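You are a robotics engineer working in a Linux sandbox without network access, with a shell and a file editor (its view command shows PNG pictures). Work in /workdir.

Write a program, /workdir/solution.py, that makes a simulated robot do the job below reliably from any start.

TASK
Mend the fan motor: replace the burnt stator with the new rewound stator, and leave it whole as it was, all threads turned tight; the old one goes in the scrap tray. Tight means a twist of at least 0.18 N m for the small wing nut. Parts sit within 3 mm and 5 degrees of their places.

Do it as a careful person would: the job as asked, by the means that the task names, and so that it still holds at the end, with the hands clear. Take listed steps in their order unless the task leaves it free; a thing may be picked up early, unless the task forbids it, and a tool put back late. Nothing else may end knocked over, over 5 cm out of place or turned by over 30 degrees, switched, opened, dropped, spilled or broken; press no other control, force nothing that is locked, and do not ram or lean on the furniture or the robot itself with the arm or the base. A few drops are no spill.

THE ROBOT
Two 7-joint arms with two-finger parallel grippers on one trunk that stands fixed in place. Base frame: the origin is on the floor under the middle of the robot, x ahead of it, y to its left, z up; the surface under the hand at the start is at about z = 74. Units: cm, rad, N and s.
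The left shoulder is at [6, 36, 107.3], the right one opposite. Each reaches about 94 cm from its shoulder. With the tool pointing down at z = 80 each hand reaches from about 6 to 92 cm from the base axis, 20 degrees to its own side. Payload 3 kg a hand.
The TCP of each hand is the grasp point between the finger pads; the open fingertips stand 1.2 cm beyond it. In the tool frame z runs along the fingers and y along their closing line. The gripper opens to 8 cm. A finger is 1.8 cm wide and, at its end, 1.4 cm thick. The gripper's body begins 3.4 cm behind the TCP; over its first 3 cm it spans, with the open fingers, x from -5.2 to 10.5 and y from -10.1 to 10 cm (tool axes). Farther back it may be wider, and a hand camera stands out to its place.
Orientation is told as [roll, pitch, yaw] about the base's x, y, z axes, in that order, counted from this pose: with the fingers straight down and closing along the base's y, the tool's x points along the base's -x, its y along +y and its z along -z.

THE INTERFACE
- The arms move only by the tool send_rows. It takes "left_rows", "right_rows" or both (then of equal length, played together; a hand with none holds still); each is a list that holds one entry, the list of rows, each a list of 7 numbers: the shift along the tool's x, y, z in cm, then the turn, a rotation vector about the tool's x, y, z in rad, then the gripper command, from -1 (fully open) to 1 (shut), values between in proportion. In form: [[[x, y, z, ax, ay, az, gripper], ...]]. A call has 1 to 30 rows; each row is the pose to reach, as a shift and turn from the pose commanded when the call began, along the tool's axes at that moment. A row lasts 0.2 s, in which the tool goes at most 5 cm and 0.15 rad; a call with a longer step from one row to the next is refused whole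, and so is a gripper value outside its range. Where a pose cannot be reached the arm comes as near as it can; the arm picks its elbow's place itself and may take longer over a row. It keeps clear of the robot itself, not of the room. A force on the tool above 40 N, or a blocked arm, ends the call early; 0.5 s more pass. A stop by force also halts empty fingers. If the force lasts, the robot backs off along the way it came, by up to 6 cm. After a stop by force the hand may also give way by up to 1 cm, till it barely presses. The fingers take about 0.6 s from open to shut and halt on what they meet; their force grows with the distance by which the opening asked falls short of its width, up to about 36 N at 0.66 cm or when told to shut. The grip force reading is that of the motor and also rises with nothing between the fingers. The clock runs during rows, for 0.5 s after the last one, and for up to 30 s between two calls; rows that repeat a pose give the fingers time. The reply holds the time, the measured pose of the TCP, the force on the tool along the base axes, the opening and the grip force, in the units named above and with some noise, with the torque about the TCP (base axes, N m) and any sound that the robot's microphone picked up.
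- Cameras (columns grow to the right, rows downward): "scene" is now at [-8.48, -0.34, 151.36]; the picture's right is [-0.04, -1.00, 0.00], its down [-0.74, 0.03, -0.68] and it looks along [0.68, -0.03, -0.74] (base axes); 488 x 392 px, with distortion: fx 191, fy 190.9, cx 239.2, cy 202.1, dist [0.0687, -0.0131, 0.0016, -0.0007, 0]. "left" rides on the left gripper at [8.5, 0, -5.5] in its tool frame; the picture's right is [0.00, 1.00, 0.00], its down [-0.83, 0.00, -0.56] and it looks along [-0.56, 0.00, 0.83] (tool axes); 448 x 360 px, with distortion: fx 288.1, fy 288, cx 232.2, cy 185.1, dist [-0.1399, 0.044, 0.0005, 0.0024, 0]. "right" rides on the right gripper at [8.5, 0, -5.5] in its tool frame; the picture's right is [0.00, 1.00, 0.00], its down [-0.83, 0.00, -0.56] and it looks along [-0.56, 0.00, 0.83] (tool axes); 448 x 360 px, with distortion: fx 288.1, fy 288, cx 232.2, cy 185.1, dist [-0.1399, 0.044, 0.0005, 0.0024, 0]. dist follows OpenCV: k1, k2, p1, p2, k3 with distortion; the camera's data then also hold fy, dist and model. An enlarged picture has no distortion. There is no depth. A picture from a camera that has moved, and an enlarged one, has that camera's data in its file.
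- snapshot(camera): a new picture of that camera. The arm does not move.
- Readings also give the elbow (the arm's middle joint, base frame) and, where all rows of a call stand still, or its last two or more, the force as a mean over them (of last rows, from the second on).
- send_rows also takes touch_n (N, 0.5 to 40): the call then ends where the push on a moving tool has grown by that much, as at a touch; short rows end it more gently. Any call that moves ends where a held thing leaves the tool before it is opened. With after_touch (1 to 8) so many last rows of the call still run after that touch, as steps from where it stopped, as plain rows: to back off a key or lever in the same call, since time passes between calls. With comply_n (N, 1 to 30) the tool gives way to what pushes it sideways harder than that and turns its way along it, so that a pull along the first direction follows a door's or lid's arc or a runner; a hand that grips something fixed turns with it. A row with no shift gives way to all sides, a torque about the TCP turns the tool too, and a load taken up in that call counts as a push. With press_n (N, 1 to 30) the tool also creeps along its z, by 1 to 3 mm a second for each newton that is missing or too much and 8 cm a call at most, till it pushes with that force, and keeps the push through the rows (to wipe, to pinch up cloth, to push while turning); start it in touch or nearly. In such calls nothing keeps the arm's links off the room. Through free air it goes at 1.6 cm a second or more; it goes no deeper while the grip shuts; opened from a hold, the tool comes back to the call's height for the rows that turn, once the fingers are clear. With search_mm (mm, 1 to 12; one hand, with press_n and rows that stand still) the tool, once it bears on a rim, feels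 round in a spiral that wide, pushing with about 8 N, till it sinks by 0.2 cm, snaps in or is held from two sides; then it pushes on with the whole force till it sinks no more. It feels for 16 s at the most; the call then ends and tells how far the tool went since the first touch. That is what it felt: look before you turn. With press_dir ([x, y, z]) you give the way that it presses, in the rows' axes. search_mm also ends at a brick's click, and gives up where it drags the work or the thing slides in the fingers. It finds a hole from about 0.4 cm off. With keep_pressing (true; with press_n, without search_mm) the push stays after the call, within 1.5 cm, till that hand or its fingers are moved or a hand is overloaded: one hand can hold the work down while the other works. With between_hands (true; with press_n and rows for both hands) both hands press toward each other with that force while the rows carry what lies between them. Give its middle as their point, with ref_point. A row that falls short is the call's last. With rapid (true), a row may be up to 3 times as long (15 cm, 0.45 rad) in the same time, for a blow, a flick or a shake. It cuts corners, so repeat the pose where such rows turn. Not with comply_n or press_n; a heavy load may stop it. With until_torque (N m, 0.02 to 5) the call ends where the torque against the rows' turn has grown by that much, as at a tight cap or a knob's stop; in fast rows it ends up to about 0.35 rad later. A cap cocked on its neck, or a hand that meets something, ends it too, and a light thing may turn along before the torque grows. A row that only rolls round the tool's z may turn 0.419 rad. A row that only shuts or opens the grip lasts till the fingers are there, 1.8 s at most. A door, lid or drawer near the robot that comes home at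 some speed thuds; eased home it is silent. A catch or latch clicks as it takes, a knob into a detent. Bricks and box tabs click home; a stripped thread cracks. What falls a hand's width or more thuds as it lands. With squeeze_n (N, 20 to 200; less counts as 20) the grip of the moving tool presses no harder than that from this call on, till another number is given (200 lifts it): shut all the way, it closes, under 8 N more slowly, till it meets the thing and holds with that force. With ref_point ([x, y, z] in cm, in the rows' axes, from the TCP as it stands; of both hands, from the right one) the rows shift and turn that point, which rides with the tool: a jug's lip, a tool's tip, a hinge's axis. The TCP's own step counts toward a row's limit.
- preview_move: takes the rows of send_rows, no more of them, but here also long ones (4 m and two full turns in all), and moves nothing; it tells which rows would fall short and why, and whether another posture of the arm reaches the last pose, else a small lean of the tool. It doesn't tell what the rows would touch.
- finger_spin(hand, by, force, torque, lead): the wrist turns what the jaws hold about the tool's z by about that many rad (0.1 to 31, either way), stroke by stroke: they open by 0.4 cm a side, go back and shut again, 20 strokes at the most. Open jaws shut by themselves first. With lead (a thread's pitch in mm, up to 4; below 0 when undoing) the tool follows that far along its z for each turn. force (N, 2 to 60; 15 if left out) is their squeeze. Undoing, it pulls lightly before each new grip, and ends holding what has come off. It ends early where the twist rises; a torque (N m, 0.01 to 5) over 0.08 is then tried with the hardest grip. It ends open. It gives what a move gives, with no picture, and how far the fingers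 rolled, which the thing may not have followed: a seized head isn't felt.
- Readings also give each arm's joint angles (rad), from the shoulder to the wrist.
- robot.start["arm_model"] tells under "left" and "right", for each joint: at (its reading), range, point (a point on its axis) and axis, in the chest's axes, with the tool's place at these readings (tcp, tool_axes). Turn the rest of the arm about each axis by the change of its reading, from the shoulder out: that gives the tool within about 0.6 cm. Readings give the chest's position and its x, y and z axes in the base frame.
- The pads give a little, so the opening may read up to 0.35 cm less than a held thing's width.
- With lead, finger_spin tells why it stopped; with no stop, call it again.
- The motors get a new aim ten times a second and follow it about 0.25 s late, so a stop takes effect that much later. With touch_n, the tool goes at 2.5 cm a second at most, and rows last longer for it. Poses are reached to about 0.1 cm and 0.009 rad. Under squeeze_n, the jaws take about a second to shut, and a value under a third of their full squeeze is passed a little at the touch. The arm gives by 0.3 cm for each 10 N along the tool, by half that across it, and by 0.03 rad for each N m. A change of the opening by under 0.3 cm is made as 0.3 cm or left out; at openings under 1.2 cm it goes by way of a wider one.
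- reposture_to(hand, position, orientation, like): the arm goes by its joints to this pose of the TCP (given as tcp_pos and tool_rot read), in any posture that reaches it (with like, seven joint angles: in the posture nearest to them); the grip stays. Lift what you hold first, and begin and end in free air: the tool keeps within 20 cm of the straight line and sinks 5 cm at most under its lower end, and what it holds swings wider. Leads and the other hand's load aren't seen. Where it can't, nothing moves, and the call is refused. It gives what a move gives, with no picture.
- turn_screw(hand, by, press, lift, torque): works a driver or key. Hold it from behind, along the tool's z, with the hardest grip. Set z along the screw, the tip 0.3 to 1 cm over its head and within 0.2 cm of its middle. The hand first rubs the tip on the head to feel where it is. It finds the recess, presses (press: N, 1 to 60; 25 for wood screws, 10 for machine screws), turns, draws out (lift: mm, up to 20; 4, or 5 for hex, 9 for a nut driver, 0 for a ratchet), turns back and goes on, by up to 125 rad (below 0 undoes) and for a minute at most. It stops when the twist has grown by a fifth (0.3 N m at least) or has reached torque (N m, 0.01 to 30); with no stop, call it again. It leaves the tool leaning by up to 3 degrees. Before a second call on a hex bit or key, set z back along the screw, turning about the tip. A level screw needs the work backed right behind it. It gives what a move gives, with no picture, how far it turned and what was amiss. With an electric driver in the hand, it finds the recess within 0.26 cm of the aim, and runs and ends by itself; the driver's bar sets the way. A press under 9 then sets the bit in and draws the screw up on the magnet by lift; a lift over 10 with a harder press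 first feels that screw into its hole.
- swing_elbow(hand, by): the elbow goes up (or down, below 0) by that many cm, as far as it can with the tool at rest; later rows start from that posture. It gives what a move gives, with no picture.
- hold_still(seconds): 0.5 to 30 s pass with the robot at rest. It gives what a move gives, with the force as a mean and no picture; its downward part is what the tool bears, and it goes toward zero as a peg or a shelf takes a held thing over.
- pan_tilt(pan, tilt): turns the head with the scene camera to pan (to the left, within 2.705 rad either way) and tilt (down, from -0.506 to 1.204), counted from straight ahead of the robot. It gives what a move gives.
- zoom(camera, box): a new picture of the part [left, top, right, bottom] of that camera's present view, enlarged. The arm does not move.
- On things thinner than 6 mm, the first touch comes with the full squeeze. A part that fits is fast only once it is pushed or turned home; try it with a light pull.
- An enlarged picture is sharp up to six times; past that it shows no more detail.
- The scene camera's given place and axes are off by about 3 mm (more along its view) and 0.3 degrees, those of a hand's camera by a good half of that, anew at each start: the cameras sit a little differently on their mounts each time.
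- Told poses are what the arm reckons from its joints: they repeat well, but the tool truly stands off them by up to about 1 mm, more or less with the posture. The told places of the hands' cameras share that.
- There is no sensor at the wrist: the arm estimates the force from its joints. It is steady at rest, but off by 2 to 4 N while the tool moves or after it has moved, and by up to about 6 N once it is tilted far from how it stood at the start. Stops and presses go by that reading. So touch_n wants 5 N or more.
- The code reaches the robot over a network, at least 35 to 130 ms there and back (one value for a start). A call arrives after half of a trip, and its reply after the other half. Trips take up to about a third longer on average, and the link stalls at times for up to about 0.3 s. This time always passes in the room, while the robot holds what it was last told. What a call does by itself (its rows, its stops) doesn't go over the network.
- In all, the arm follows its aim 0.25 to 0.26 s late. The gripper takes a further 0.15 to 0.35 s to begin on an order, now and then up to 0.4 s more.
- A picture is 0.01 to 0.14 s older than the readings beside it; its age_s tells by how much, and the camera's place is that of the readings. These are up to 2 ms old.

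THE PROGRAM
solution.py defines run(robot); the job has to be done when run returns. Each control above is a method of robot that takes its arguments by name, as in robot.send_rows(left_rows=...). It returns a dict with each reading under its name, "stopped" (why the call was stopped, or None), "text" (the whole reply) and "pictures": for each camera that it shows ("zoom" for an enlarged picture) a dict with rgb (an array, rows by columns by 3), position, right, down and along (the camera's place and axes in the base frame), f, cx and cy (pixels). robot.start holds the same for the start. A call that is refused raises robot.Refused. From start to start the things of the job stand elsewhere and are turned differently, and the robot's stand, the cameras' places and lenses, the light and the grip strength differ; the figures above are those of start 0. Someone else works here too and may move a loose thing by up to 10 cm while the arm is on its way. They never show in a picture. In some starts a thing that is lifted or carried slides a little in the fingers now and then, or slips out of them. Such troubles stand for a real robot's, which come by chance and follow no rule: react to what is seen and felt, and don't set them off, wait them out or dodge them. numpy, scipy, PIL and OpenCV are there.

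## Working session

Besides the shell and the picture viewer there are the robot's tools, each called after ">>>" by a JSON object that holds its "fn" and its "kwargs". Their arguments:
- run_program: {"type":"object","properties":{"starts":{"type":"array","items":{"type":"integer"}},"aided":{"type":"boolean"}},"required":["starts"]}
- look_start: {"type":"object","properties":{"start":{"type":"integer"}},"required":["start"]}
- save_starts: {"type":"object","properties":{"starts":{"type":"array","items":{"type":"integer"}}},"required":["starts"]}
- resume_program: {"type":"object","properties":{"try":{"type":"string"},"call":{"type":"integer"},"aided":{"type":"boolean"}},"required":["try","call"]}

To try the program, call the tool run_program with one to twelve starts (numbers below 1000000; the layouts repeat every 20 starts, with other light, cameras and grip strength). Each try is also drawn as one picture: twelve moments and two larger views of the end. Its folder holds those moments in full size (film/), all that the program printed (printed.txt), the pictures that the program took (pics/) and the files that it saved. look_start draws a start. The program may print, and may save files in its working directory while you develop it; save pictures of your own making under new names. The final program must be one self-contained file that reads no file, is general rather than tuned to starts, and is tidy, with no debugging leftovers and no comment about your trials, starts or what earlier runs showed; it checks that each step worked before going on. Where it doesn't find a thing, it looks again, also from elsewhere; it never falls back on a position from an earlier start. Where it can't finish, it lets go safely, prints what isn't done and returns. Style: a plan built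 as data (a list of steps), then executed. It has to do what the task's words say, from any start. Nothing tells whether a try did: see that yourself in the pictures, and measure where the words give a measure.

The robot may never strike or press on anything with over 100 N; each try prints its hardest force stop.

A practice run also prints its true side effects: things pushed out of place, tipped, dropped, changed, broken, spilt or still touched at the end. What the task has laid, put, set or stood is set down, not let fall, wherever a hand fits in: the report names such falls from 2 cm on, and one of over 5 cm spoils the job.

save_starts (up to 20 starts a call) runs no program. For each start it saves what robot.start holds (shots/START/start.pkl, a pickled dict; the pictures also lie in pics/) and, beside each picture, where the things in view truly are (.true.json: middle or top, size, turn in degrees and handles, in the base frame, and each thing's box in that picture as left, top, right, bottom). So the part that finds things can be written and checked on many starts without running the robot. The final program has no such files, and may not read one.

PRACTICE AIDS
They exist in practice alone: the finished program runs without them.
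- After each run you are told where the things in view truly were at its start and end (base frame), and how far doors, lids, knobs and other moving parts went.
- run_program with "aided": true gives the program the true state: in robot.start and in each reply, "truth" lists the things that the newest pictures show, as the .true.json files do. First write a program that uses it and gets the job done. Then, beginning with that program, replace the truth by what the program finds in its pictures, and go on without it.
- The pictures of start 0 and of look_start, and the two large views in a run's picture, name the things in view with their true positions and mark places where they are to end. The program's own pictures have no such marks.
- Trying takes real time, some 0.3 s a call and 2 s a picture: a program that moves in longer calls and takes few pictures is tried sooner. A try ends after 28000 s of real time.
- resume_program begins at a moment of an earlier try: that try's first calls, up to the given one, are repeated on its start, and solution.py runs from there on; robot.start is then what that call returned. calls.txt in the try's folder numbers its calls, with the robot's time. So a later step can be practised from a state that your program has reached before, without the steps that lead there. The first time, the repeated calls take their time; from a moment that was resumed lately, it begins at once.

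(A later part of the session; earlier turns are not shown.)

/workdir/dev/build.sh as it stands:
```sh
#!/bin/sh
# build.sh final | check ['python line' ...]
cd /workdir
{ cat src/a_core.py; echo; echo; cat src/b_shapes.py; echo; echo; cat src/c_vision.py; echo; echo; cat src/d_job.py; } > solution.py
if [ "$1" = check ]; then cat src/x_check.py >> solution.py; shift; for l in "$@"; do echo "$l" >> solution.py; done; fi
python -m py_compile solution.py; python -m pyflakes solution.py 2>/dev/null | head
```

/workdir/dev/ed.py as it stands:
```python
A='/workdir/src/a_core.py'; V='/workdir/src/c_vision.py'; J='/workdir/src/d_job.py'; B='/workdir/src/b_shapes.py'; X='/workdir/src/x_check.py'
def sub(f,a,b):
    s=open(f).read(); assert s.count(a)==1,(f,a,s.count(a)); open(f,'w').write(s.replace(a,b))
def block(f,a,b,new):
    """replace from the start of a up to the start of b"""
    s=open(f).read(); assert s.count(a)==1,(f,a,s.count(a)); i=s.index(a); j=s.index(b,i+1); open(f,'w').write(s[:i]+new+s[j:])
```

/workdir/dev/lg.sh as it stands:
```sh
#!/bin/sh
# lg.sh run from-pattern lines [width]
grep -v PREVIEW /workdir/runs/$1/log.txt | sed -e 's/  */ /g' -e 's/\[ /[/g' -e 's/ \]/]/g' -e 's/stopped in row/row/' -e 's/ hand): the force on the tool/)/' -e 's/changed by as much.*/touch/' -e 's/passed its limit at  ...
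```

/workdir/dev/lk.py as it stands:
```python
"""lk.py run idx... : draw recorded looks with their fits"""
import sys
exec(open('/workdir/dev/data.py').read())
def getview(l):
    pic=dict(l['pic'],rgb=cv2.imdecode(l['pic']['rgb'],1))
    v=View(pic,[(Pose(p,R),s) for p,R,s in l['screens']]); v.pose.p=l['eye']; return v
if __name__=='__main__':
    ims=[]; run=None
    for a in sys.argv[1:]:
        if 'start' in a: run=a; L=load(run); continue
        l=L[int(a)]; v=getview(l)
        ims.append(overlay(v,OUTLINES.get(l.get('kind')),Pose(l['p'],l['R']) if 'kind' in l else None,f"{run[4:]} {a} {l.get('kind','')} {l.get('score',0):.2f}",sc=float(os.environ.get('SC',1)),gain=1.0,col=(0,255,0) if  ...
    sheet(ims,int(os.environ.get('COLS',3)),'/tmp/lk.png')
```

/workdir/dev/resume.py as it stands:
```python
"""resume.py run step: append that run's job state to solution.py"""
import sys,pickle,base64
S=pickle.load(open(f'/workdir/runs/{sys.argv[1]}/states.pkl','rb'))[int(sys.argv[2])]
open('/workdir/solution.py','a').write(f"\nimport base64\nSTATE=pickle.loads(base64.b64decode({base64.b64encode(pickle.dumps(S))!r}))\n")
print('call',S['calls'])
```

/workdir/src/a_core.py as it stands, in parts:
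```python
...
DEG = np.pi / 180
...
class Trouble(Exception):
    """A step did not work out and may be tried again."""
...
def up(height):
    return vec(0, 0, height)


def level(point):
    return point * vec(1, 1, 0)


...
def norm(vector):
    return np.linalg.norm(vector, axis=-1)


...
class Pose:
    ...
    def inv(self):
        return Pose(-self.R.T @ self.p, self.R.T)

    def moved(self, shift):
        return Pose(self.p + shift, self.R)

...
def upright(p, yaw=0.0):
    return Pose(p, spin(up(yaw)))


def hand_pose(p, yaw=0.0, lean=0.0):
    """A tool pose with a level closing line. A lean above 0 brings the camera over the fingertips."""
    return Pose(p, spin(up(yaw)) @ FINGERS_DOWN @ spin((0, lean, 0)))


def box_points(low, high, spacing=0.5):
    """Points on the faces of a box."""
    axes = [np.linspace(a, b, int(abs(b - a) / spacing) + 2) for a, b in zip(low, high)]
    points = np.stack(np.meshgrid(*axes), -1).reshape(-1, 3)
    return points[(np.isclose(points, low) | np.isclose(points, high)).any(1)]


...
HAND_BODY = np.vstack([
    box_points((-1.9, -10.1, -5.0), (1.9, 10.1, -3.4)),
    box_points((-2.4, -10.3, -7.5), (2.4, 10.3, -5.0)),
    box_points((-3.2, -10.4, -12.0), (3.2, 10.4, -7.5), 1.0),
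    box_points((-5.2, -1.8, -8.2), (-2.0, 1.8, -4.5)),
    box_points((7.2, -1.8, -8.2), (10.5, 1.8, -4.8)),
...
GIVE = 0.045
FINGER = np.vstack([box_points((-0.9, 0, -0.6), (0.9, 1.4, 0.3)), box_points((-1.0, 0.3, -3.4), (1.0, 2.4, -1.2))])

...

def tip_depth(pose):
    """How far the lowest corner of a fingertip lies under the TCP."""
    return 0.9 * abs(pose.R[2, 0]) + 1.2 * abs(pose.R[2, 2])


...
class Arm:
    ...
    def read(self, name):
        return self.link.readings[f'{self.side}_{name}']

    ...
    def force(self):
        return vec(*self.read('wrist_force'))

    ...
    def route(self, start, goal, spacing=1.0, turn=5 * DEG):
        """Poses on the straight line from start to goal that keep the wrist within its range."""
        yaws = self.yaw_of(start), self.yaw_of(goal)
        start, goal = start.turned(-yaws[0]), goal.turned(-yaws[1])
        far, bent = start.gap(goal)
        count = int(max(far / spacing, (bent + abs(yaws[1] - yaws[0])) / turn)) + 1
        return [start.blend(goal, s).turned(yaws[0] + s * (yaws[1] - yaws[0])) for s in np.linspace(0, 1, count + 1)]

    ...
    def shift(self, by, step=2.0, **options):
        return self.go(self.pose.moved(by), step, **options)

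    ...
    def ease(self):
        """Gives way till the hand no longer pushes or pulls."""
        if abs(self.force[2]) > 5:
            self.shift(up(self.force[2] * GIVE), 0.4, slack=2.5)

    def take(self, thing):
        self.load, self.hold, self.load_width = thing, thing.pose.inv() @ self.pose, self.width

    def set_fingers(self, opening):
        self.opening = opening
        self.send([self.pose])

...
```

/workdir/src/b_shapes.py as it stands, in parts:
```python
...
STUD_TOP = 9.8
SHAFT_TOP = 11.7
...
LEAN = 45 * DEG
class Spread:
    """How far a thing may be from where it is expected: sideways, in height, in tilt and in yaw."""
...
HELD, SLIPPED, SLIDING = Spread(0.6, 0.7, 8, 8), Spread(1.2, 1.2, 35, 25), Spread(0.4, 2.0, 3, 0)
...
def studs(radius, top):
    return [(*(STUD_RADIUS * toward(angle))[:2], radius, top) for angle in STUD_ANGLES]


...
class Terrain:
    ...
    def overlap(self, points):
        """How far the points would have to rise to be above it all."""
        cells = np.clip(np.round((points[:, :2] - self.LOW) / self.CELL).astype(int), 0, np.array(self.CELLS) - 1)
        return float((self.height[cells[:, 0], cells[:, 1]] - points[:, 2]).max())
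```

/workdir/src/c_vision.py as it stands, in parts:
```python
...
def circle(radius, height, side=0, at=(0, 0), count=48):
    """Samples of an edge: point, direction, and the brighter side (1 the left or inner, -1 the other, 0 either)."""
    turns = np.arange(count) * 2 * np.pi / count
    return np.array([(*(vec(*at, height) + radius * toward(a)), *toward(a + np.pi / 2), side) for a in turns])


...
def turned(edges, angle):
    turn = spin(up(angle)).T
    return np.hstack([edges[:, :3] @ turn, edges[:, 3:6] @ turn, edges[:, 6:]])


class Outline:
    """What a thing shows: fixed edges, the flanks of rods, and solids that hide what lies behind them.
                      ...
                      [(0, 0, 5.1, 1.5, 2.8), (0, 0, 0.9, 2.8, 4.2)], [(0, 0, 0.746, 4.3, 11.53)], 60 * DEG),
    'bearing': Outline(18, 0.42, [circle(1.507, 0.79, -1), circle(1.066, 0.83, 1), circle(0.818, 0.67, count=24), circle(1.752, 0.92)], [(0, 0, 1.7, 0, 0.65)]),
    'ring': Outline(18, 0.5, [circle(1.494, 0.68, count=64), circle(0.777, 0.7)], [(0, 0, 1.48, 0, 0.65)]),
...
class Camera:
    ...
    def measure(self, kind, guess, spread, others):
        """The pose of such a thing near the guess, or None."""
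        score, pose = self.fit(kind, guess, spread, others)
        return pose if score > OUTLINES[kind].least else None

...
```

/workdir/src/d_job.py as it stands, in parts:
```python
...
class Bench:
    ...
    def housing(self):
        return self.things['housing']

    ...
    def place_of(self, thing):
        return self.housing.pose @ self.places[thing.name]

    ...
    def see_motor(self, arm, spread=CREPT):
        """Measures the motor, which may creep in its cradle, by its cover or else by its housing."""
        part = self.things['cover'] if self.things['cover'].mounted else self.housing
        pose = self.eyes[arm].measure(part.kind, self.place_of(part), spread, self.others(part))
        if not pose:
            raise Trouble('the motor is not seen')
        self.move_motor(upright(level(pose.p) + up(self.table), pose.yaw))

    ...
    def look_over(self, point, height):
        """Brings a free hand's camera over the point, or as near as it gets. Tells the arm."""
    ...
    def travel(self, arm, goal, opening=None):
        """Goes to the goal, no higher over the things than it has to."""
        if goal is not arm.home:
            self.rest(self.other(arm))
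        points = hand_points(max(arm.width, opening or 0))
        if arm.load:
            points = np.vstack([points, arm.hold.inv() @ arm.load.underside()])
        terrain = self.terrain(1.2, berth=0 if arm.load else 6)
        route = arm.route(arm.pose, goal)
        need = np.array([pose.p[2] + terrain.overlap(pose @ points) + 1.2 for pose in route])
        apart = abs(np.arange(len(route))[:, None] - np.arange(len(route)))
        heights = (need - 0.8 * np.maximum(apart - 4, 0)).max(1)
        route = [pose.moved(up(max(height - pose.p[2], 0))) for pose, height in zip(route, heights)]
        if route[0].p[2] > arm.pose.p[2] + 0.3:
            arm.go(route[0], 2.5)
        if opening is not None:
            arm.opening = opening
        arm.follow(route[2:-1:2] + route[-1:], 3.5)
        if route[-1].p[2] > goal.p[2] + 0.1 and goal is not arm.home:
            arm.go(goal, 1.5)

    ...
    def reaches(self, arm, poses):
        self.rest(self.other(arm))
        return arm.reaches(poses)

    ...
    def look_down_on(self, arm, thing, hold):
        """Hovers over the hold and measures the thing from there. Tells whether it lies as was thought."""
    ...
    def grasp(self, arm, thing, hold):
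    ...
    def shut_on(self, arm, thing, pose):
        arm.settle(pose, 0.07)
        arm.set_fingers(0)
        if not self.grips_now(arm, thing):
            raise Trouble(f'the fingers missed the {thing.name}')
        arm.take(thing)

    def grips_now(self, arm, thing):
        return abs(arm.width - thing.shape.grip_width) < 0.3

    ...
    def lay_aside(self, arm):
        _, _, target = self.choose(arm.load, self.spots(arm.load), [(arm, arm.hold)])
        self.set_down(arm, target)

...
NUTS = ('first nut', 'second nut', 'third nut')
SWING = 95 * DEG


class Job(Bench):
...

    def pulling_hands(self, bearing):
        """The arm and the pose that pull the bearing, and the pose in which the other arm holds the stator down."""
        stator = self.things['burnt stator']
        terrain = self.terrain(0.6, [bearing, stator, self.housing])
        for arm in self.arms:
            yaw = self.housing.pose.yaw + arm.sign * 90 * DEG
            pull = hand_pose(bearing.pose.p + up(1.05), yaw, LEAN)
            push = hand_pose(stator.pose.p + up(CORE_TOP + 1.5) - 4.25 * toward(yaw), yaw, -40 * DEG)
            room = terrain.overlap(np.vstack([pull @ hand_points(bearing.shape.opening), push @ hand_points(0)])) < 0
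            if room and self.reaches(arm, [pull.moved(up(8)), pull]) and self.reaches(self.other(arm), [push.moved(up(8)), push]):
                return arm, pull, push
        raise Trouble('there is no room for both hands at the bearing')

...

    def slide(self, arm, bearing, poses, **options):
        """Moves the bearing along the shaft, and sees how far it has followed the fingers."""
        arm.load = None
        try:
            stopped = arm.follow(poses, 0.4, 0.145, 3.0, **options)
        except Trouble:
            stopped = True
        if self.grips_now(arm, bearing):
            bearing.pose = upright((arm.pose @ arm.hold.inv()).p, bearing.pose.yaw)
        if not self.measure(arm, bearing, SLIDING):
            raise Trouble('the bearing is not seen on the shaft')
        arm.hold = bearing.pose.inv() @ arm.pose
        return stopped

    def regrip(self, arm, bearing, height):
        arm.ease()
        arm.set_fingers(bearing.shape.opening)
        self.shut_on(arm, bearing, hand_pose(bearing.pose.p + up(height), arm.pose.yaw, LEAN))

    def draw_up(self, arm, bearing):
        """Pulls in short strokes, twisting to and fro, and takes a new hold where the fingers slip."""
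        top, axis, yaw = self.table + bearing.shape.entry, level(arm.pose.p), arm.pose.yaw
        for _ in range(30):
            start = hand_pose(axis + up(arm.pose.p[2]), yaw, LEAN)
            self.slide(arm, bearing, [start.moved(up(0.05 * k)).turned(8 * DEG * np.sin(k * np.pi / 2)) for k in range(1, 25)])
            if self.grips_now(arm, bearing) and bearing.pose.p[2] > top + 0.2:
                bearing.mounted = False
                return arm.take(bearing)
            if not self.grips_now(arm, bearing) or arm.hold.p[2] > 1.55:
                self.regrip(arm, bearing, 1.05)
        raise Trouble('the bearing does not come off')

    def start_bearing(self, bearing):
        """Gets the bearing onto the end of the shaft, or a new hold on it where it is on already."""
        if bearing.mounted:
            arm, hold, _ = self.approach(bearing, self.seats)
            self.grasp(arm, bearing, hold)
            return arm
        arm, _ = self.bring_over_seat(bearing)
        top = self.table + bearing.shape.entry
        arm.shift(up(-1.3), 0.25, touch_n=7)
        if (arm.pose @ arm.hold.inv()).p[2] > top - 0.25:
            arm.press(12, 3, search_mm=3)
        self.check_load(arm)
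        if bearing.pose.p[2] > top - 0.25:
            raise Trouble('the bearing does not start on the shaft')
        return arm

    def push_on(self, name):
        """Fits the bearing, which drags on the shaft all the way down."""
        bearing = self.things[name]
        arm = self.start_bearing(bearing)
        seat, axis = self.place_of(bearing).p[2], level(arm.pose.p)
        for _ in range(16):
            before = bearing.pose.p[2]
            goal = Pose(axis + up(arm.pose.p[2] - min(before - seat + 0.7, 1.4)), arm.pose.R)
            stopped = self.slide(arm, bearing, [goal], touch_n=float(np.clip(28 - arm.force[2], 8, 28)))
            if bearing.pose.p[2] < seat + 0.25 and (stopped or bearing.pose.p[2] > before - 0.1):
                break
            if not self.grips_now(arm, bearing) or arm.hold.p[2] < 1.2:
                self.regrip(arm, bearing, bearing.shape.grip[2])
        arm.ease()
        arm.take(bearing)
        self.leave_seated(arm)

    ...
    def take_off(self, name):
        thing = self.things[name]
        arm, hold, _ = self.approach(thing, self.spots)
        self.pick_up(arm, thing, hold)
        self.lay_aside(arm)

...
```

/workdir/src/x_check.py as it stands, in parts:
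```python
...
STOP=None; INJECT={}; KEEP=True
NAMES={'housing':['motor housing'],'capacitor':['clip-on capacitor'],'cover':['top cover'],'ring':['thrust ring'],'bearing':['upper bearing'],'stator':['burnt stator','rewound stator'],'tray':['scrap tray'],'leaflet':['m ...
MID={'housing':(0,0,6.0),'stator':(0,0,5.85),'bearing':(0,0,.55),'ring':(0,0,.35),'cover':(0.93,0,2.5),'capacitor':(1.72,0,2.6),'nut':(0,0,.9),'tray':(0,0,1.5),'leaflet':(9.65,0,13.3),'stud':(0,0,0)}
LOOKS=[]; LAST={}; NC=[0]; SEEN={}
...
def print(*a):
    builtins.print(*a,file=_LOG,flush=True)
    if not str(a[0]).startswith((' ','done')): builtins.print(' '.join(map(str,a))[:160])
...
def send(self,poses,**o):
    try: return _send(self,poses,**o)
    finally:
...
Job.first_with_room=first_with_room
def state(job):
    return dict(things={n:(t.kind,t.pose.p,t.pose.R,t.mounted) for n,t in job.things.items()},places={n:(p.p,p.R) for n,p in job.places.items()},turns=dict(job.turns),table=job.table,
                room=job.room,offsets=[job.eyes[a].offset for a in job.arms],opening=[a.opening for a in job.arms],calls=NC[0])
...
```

```bash
cd /workdir
python - <<'EOF'
exec(open('/workdir/dev/ed.py').read())
sub(J,"""        points = hand_points(max(arm.width, opening or 0))
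        if arm.load:""","""        points = hand_points(max(arm.width, opening or 0), TIP)
        if arm.load:""")
sub(J,"""terrain.overlap(pose @ points) + 1.2 for pose in route])""","""terrain.overlap(pose @ points) + (1.2 if arm.load else 2.2) for pose in route])""")
block(A,"FINGER = np.vstack","def tip_depth",'''TIP = 1.2


def hand_points(opening, reach=0.3):
    """The hand's surface in the tool frame, with the fingers up to that far beyond the TCP."""
    finger = np.vstack([box_points((-0.9, 0, -0.6), (0.9, 1.4, reach)), box_points((-1.0, 0.3, -3.4), (1.0, 2.4, -1.2))])
    finger += (0, opening / 2, 0)
    return np.vstack([HAND_BODY, finger, finger * (1, -1, 1)])


''')
sub(A,"return 0.9 * abs(pose.R[2, 0]) + 1.2 * abs(pose.R[2, 2])","return 0.9 * abs(pose.R[2, 0]) + TIP * abs(pose.R[2, 2])")
block(J,"    def pulling_hands(self, bearing):","    def start_bearing(self, bearing):",'''    def slide(self, arm, bearing, poses, **options):
        """Moves the bearing along the shaft, and sees how far it has followed the fingers."""
        arm.load = None
        try:
            stopped = arm.send(poses, **options)
        except Trouble:
            stopped = True
        if self.grips_now(arm, bearing):
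            bearing.pose = upright((arm.pose @ arm.hold.inv()).p, bearing.pose.yaw)
        if not self.measure(arm, bearing, SLIDING):
            raise Trouble('the bearing is not seen on the shaft')
        arm.hold = bearing.pose.inv() @ arm.pose
        return stopped

    def regrip(self, arm, bearing, height):
        arm.ease()
        arm.set_fingers(bearing.shape.opening)
        self.shut_on(arm, bearing, hand_pose(bearing.pose.p + up(height), arm.pose.yaw, LEAN))

    def shaft_top(self, arm):
        """The height of the old shaft's end."""
        stator = self.things['burnt stator']
        pose = self.eyes[arm].measure('shaft', upright(stator.pose.p), Spread(0.5, 1.0, 1, 0), [])
        if not pose:
            raise Trouble('the end of the shaft is not seen')
        return pose.p[2] + SHAFT_TOP

    def draw_up(self, arm, bearing):
        """Works the bearing up with quick twists to and fro, under which it drags with less than the stator's weight."""
        axis, yaw, top = level(arm.pose.p), arm.pose.yaw, self.shaft_top(arm)
        for _ in range(60):
            start = hand_pose(axis + up(arm.pose.p[2]), yaw, LEAN)
            swing, rise = (24 * DEG, 0.025) if start.p[2] > self.table + STUD_TOP else (16 * DEG, 0.015)
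            rows = [start.moved(up(rise * k)).turned(swing * np.sin(k * np.pi / 2)) for k in range(1, 29)]
            self.slide(arm, bearing, rows + rows[-1:], rapid=True)
            lifted = self.shaft_top(arm) - top
            if self.grips_now(arm, bearing) and bearing.pose.p[2] > top + lifted + 0.2:
                bearing.mounted = False
                return arm.take(bearing)
            if lifted > 0.1 and bearing.pose.p[2] < top:
                arm.shift(up(-lifted - 0.1), 0.2, slack=2.5)
                bearing.pose = bearing.pose.moved(up(-lifted))
            if not self.grips_now(arm, bearing) or arm.hold.p[2] > DEEP_GRIP + 0.4:
                self.regrip(arm, bearing, DEEP_GRIP)
        raise Trouble('the bearing does not come off')

    def pull_off(self, name):
        """Takes the bearing deep between the fingers, from a side that leaves room for twisting between the studs."""
        bearing = self.things[name]
        if not bearing.mounted:
            return self.take_off(name)
        self.see_motor(self.look_over(bearing.pose.p, 21))
        terrain = self.terrain(1.2, [bearing, self.things['burnt stator'], self.housing])
        for arm in sorted(self.arms, key=lambda arm: norm(arm.shoulder - bearing.pose.p)):
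            pull = hand_pose(bearing.pose.p + up(DEEP_GRIP), self.housing.pose.yaw + arm.sign * 86 * DEG, LEAN)
            swung = [pull.turned(turn * DEG) for turn in (-24, 0, 24)]
            if all(terrain.overlap(pose @ HAND_BODY) < 0 for pose in swung) and self.reaches(arm, [pull.moved(up(8)), *swung]):
                break
        else:
            raise Trouble('no hand has room at the bearing')
        hold = bearing.pose.inv() @ pull
        if not self.look_down_on(arm, bearing, hold):
            raise Trouble('the bearing is not where it was')
        self.grasp(arm, bearing, hold)
        self.draw_up(arm, bearing)
        self.lay_aside(arm)

''')
sub(J,"""            stopped = self.slide(arm, bearing, [goal], touch_n""","""            stopped = self.slide(arm, bearing, arm.route(arm.pose, goal, 0.4)[1:], touch_n""")
sub(J,"SWING = 95 * DEG\n","SWING = 95 * DEG\nDEEP_GRIP = 1.05\n")
sub(V,"""    'bearing': Outline(""","""    'shaft': Outline(20, 0.4, [circle(0.481, 11.68, -1), circle(0.747, 11.55)]),
    'bearing': Outline(""")
sub(X,"'stud':['motor housing']}","'stud':['motor housing'],'shaft':['burnt stator']}")
sub(X,"'stud':(0,0,0)}","'stud':(0,0,0),'shaft':(0,0,5.85)}")
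sub(X,"def state(job):","""_slide=Job.slide
def slide(self,arm,bearing,*a,**k):
    r=_slide(self,arm,bearing,*a,**k); print(f"  SLIDE Fp={arm.force} zp={arm.pose.p[2]:.2f} hold={arm.hold.p[2]:.2f} w={arm.width}"); return r
Job.slide=slide
def state(job):""")
EOF
cat > /tmp/exp3.py <<'EOF'
import inspect
PAT=[('p4 16',lambda k:16*np.sin(k*np.pi/2)),('p2 12.5',lambda k:12.5*(-1)**k*(k<28)),('sq4 12.5',lambda k:12.5*(1 if k%4 in(1,2) else -1)*(k<28)),('p3',lambda k:14.5*np.sin(k*2*np.pi/3)*(k<28))]
N=[0]
_s2=Job.slide
def slide(self,arm,bearing,poses,**o):
    if poses[0].p[2]<self.table+STUD_TOP and 'rapid' in o:
        name,f=PAT[N[0]%len(PAT)]; N[0]+=1; print('  PATTERN',name)
        base=poses[1].moved(up(-0.03))
        poses=[base.moved(up(0.015*k)).turned(f(k)*DEG) for k in range(1,29)]; poses+=poses[-1:]
    return _s2(self,arm,bearing,poses,**o)
Job.slide=slide
STEPS=[(Job.pull_off,'bearing')]
EOF
dev/build.sh check "$(grep -v inspect /tmp/exp3.py)" && python dev/resume.py 030_start22 14
```

```text
call 258
```

>>> {"fn": "resume_program", "kwargs": {"try": "030_start22", "call": 258, "aided": true}}

```text
start 22: the program ran to its end; ended at 464 s after 112 calls; force stops 0; side effects: none; picture: runs/033_start22/film.png
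truly, at the start (base frame, cm): rewound stator middle [46.8, 30.9, 81.7], turned -105.0 degrees; top cover middle [54.5, 5.0, 81.7], turned -90.0 degrees; clip-on capacitor middle [52.6, 3.5, 86.8], turned -120.0 degrees; small wing nut middle [61.5, 5.0, 83.4], turned -90.0 degrees; small wing nut middle [49.5, 11.9, 83.4], turned -90.0 degrees; burnt stator middle [53.5, 5.0, 82.8], turned -90.0 degrees; scrap top [58.5, -27.0, 74.4], turned -90.0 degrees; stator rest block middle [46.8, 30.9, 75.3], turned -105.0 degrees; scrap tray middle [58.5, -27.0, 75.5], turned -90.0 degrees; motor housing middle [53.5, 5.0, 80.0], turned -90.0 degrees; motor leaflet middle [82.8, 8.6, 87.3], turned -95.0 degrees
truly, at the end (base frame, cm): rewound stator middle [46.8, 30.9, 81.7], turned -105.0 degrees; upper bearing middle [53.5, 5.0, 81.8], turned -89.0 degrees; thrust ring middle [36.5, 39.9, 74.3], turned -89.0 degrees; top cover middle [39.6, -17.5, 76.5], turned -89.0 degrees; clip-on capacitor middle [39.2, 16.1, 76.6], turned -60.0 degrees; small wing nut middle [36.5, 22.5, 74.9], turned 178.0 degrees; burnt stator middle [53.5, 5.0, 82.8], turned -89.0 degrees; scrap top [58.5, -27.0, 74.4], turned -90.0 degrees; stator rest block middle [46.8, 30.9, 75.3], turned -105.0 degrees; scrap tray middle [58.5, -27.0, 75.5], turned -90.0 degrees
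pull off bearing: the end of the shaft is not seen
pull off bearing: the end of the shaft is not seen
pull off bearing: the end of the shaft is not seen
pull off bearing: the end of the shaft is not seen
pull off bearing: the end of the shaft is not seen
pull off bearing: the end of the shaft is not seen
pull off bearing: the end of the shaft is not seen
Not done: pull off bearing
```

```bash
cd /workdir && dev/lg.sh 033_start22 . 6; SC=1 COLS=2 python dev/lk.py 033_start22 2 5
```

```text
 #0 357.9 l housing ok 0.81 p=[53.46 4.93 74.06] yaw 1 tilt 0.2 d=[-0.02 -0.06 0.01] w=7.98 ERR [-0.04 -0.07 0.06] yaw 0.0 tt 0
 #1 359.4 l bearing ok 0.86 p=[53.43 4.95 81.37] yaw 1 tilt 0.2 d=[-0.04 0.02 0.11] w=5.19 ERR [-0.07 -0.05 0.2] yaw 0.0 tt 0
 #2 367.1 l shaft NONE 0.00 p=[53.46 4.93 77.06] yaw -0 tilt 0.0 d=[0. 0. 0.] w=3.42 ERR [-0.04 -0.07 0.08] yaw 0.0 tt 0
pull off bearing: the end of the shaft is not seen
 #3 371.9 l housing ok 0.78 p=[53.41 4.94 74.1] yaw 1 tilt 0.1 d=[-0.05 0.01 0.05] w=8.01 ERR [-0.09 -0.06 0.1] yaw 0.0 tt 0
 #4 373.6 l bearing ok 0.85 p=[53.45 4.99 81.36] yaw 1 tilt 0.3 d=[0.08 0.03 -0.01] w=5.19 ERR [-0.05 -0.01 0.13] yaw 0.0 tt 0
```

View /tmp/lk.png

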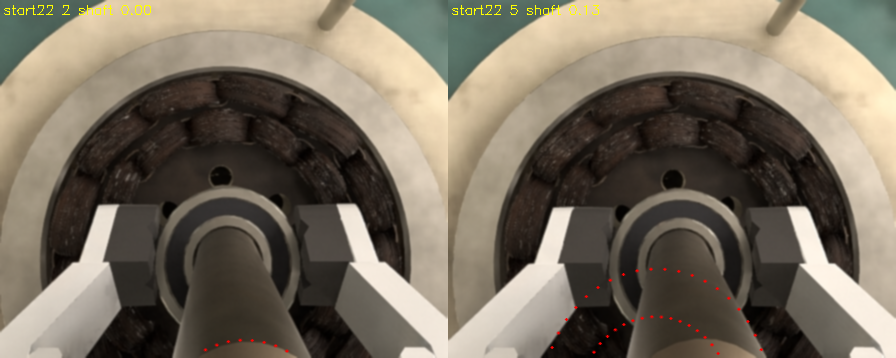

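```bash
cd /workdir && python - <<'EOF'
exec(open('/workdir/dev/ed.py').read())
block(J,"    def shaft_top(self, arm):","    def pull_off(self, name):",'''    def stator_hangs(self, arm):
        """Whether the stator has come up with the bearing: as felt, and as seen while the shaft's end is in view."""
        seat = self.place_of(self.things['burnt stator'])
        if abs(arm.force[2]) > 4.5 or not 8 < arm.pose.p[2] - seat.p[2] < SHAFT_TOP:
            return arm.force[2] < -4.5
        pose = self.eyes[arm].measure('shaft', seat, Spread(0.6, 0.6, 1, 0), [])
        return not pose or pose.p[2] > seat.p[2] + 0.4

    def draw_up(self, arm, bearing):
        """Works the bearing up with quick twists to and fro, under which it drags with less than the stator's weight."""
        axis, yaw = level(arm.pose.p), arm.pose.yaw
        for _ in range(60):
            start = hand_pose(axis + up(arm.pose.p[2]), yaw, LEAN)
            swing, rise = (24 * DEG, 0.025) if start.p[2] > self.table + STUD_TOP else (16 * DEG, 0.015)
            rows = [start.moved(up(rise * k)).turned(swing * np.sin(k * np.pi / 2)) for k in range(1, 29)]
            self.slide(arm, bearing, rows + rows[-1:], rapid=True)
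            for _ in range(40):
                if not self.stator_hangs(arm):
                    break
                self.slide(arm, bearing, [arm.pose.moved(up(-0.12))])
            if self.grips_now(arm, bearing) and bearing.pose.p[2] > self.table + bearing.shape.entry + 0.3:
                bearing.mounted = False
                return arm.take(bearing)
            if not self.grips_now(arm, bearing) or arm.hold.p[2] > DEEP_GRIP + 0.4:
                self.regrip(arm, bearing, DEEP_GRIP)
        raise Trouble('the bearing does not come off')

''')
EOF
dev/build.sh check "$(grep -v inspect /tmp/exp3.py)" && python dev/resume.py 030_start22 14
```

```text
call 258
```

>>> {"fn": "resume_program", "kwargs": {"try": "030_start22", "call": 258, "aided": true}}

```text
start 22: the program ran to its end; ended at 491 s after 82 calls; force stops 0; side effects: none; picture: runs/034_start22/film.png
truly, at the start (base frame, cm): rewound stator middle [46.8, 30.9, 81.7], turned -105.0 degrees; top cover middle [54.5, 5.0, 81.7], turned -90.0 degrees; clip-on capacitor middle [52.6, 3.5, 86.8], turned -120.0 degrees; small wing nut middle [61.5, 5.0, 83.4], turned -90.0 degrees; small wing nut middle [49.5, 11.9, 83.4], turned -90.0 degrees; burnt stator middle [53.5, 5.0, 82.8], turned -90.0 degrees; scrap top [58.5, -27.0, 74.4], turned -90.0 degrees; stator rest block middle [46.8, 30.9, 75.3], turned -105.0 degrees; scrap tray middle [58.5, -27.0, 75.5], turned -90.0 degrees; motor housing middle [53.5, 5.0, 80.0], turned -90.0 degrees; motor leaflet middle [82.8, 8.6, 87.3], turned -95.0 degrees
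truly, at the end (base frame, cm): rewound stator middle [46.8, 30.9, 81.7], turned -105.0 degrees; upper bearing middle [38.6, 44.8, 74.5], turned -78.0 degrees; thrust ring middle [36.5, 39.9, 74.3], turned -89.0 degrees; top cover middle [39.6, -17.5, 76.5], turned -89.0 degrees; clip-on capacitor middle [39.2, 16.1, 76.6], turned -60.0 degrees; small wing nut middle [36.5, 22.5, 74.9], turned 178.0 degrees; burnt stator middle [53.4, 4.9, 82.8], turned -16.0 degrees; scrap top [58.5, -27.0, 74.4], turned -90.0 degrees; stator rest block middle [46.8, 30.9, 75.3], turned -105.0 degrees; scrap tray middle [58.5, -27.0, 75.5], turned -90.0 degrees; motor housing middle [53.4, 4.9, 80.0], turned -89.0 degrees
```

```bash
cd /workdir && r=$(ls runs | tail -1); dev/lg.sh $r . 400 | sed -e 's/ ERR \[.* \([-0-9.]*\)\] yaw.*/ ez \1/' -e 's/ yaw [-0-9]* tilt.*w=[0-9.]*//' -e 's/p=\[[0-9. -]* \([0-9.]*\)\]/z=\1/' | awk '/bearing ok/{z=$7; next} {print $0, "b" z}' | cut -c1-100 | head -120
```

```text
 #0 357.9 l housing ok 0.81 z=74.08 ez 0.08 b
 PATTERN p4 16 bz=81.35
 SLIDE Fp=[1.7 -2.1 -5.3] zp=82.68 hold=1.21 w=3.33 bz=81.47
 SLIDE Fp=[1.6 -2.8 -2.] zp=82.68 hold=1.22 w=3.33 bz=81.46
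 PATTERN p2 12.5 bz=81.46
 SLIDE Fz=0.1 zp=83.11 hold=1.25 w=3.33 bz=81.86
 PATTERN sq4 12.5 bz=81.86
 SLIDE Fp=[3.2 -4.5 -3.] zp=83.47 hold=1.22 w=3.33 bz=82.25
 PATTERN p3 bz=82.25
 SLIDE Fp=[3.3 -1.6 -2.3] zp=83.86 hold=1.22 w=3.33 bz=82.64
 SLIDE Fp=[3.2 -2.5 -6.3] zp=84.56 hold=1.24 w=3.33 bz=83.32
 SLIDE Fz=0. zp=84.57 hold=1.24 w=3.33 bz=83.33
 SLIDE Fp=[2.2 -3.5 -4.6] zp=85.10 hold=1.22 w=3.33 bz=83.88
 SLIDE Fp=[1.8 -2.6 -1.5] zp=85.09 hold=1.22 w=3.33 bz=83.87
 #11 410.4 l shaft ok 0.73 z=77.07 ez 0.05 bz=83.87
 SLIDE Fp=[2.4 -1.7 -7.5] zp=85.68 hold=1.23 w=3.33 bz=84.45
 SLIDE Fp=[2. -2.3 -3.7] zp=85.68 hold=1.23 w=3.33 bz=84.45
 #14 418.2 l shaft ok 0.74 z=77.05 ez 0.03 bz=84.45
 SLIDE Fp=[2.6 -2.5 -7.5] zp=86.26 hold=1.15 w=3.33 bz=85.11
 SLIDE Fp=[1.6 -0.9 -4.2] zp=86.26 hold=1.22 w=3.33 bz=85.04
 #17 426.0 l shaft ok 0.70 z=77.07 ez 0.05 bz=85.04
 SLIDE Fp=[2.1 -3.5 -6.9] zp=86.84 hold=1.24 w=3.33 bz=85.6
 SLIDE Fp=[2.1 -3.8 -3.6] zp=86.84 hold=1.24 w=3.33 bz=85.6
 #20 433.8 l shaft ok 0.75 z=77.09 ez 0.07 bz=85.6
 SLIDE Fp=[1. -1.3 -6.8] zp=87.44 hold=1.26 w=3.33 bz=86.18
 SLIDE Fp=[1.1 -2.9 -3.2] zp=87.44 hold=1.27 w=3.33 bz=86.17
 #23 441.5 l shaft ok 0.72 z=77.11 ez 0.09 bz=86.17
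 SLIDE Fp=[0.4 -3.1 -6.1] zp=88.00 hold=1.26 w=3.33 bz=86.74
 SLIDE Fp=[0.7 -3. -4.3] zp=87.98 hold=1.26 w=3.33 bz=86.72
 #26 449.2 l shaft ok 0.76 z=77.09 ez 0.06 bz=86.72
 SLIDE Fp=[1.9 -1.6 -5.2] zp=88.63 hold=1.25 w=3.33 bz=87.38
 SLIDE Fp=[1.5 -1. -1.] zp=88.63 hold=1.26 w=3.33 bz=87.37
 #29 456.9 l shaft ok 0.73 z=77.11 ez 0.08 bz=87.37
 SLIDE Fp=[1.4 -2.5 -5.9] zp=89.14 hold=1.27 w=3.33 bz=87.87
 SLIDE Fp=[1.1 -1.7 -3.5] zp=89.14 hold=1.28 w=3.33 bz=87.86
 SLIDE Fz=0.5 zp=89.95 hold=1.28 w=3.33 bz=88.67
 SLIDE Fz=1.5 zp=90.65 hold=1.27 w=3.33 bz=89.38
 choose bearing left yaw 87 -> [-15. 40. 74.06] yaw 87 0.1s bz=89.38
 488.3 l touch_n=6 z=75.5 yaw=87.4 F=[1.5 -1.3 2.1] w=3.33 row 6 (left) touch bz=75.5
done: 0 pull off bearing t=490.8 calls=78 bz=73.94
```

```bash
cd /workdir && python - <<'EOF'
exec(open('/workdir/dev/ed.py').read())
sub(J,"""            swing, rise = (24 * DEG, 0.025) if start.p[2] > self.table + STUD_TOP else (16 * DEG, 0.015)
            rows = [start.moved(up(rise * k)).turned(swing * np.sin(k * np.pi / 2)) for k in range(1, 29)]
            self.slide(arm, bearing, rows + rows[-1:], rapid=True)
""","""            turns = [12 * DEG, -12 * DEG] * 13 + [0, 0]
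            self.slide(arm, bearing, [start.moved(up(0.025 * k)).turned(turn) for k, turn in enumerate(turns)], rapid=True)
""")
sub(J,"for turn in (-24, 0, 24)]","for turn in (-12, 0, 12)]")
EOF
dev/build.sh check
```

```text
(no output)
```

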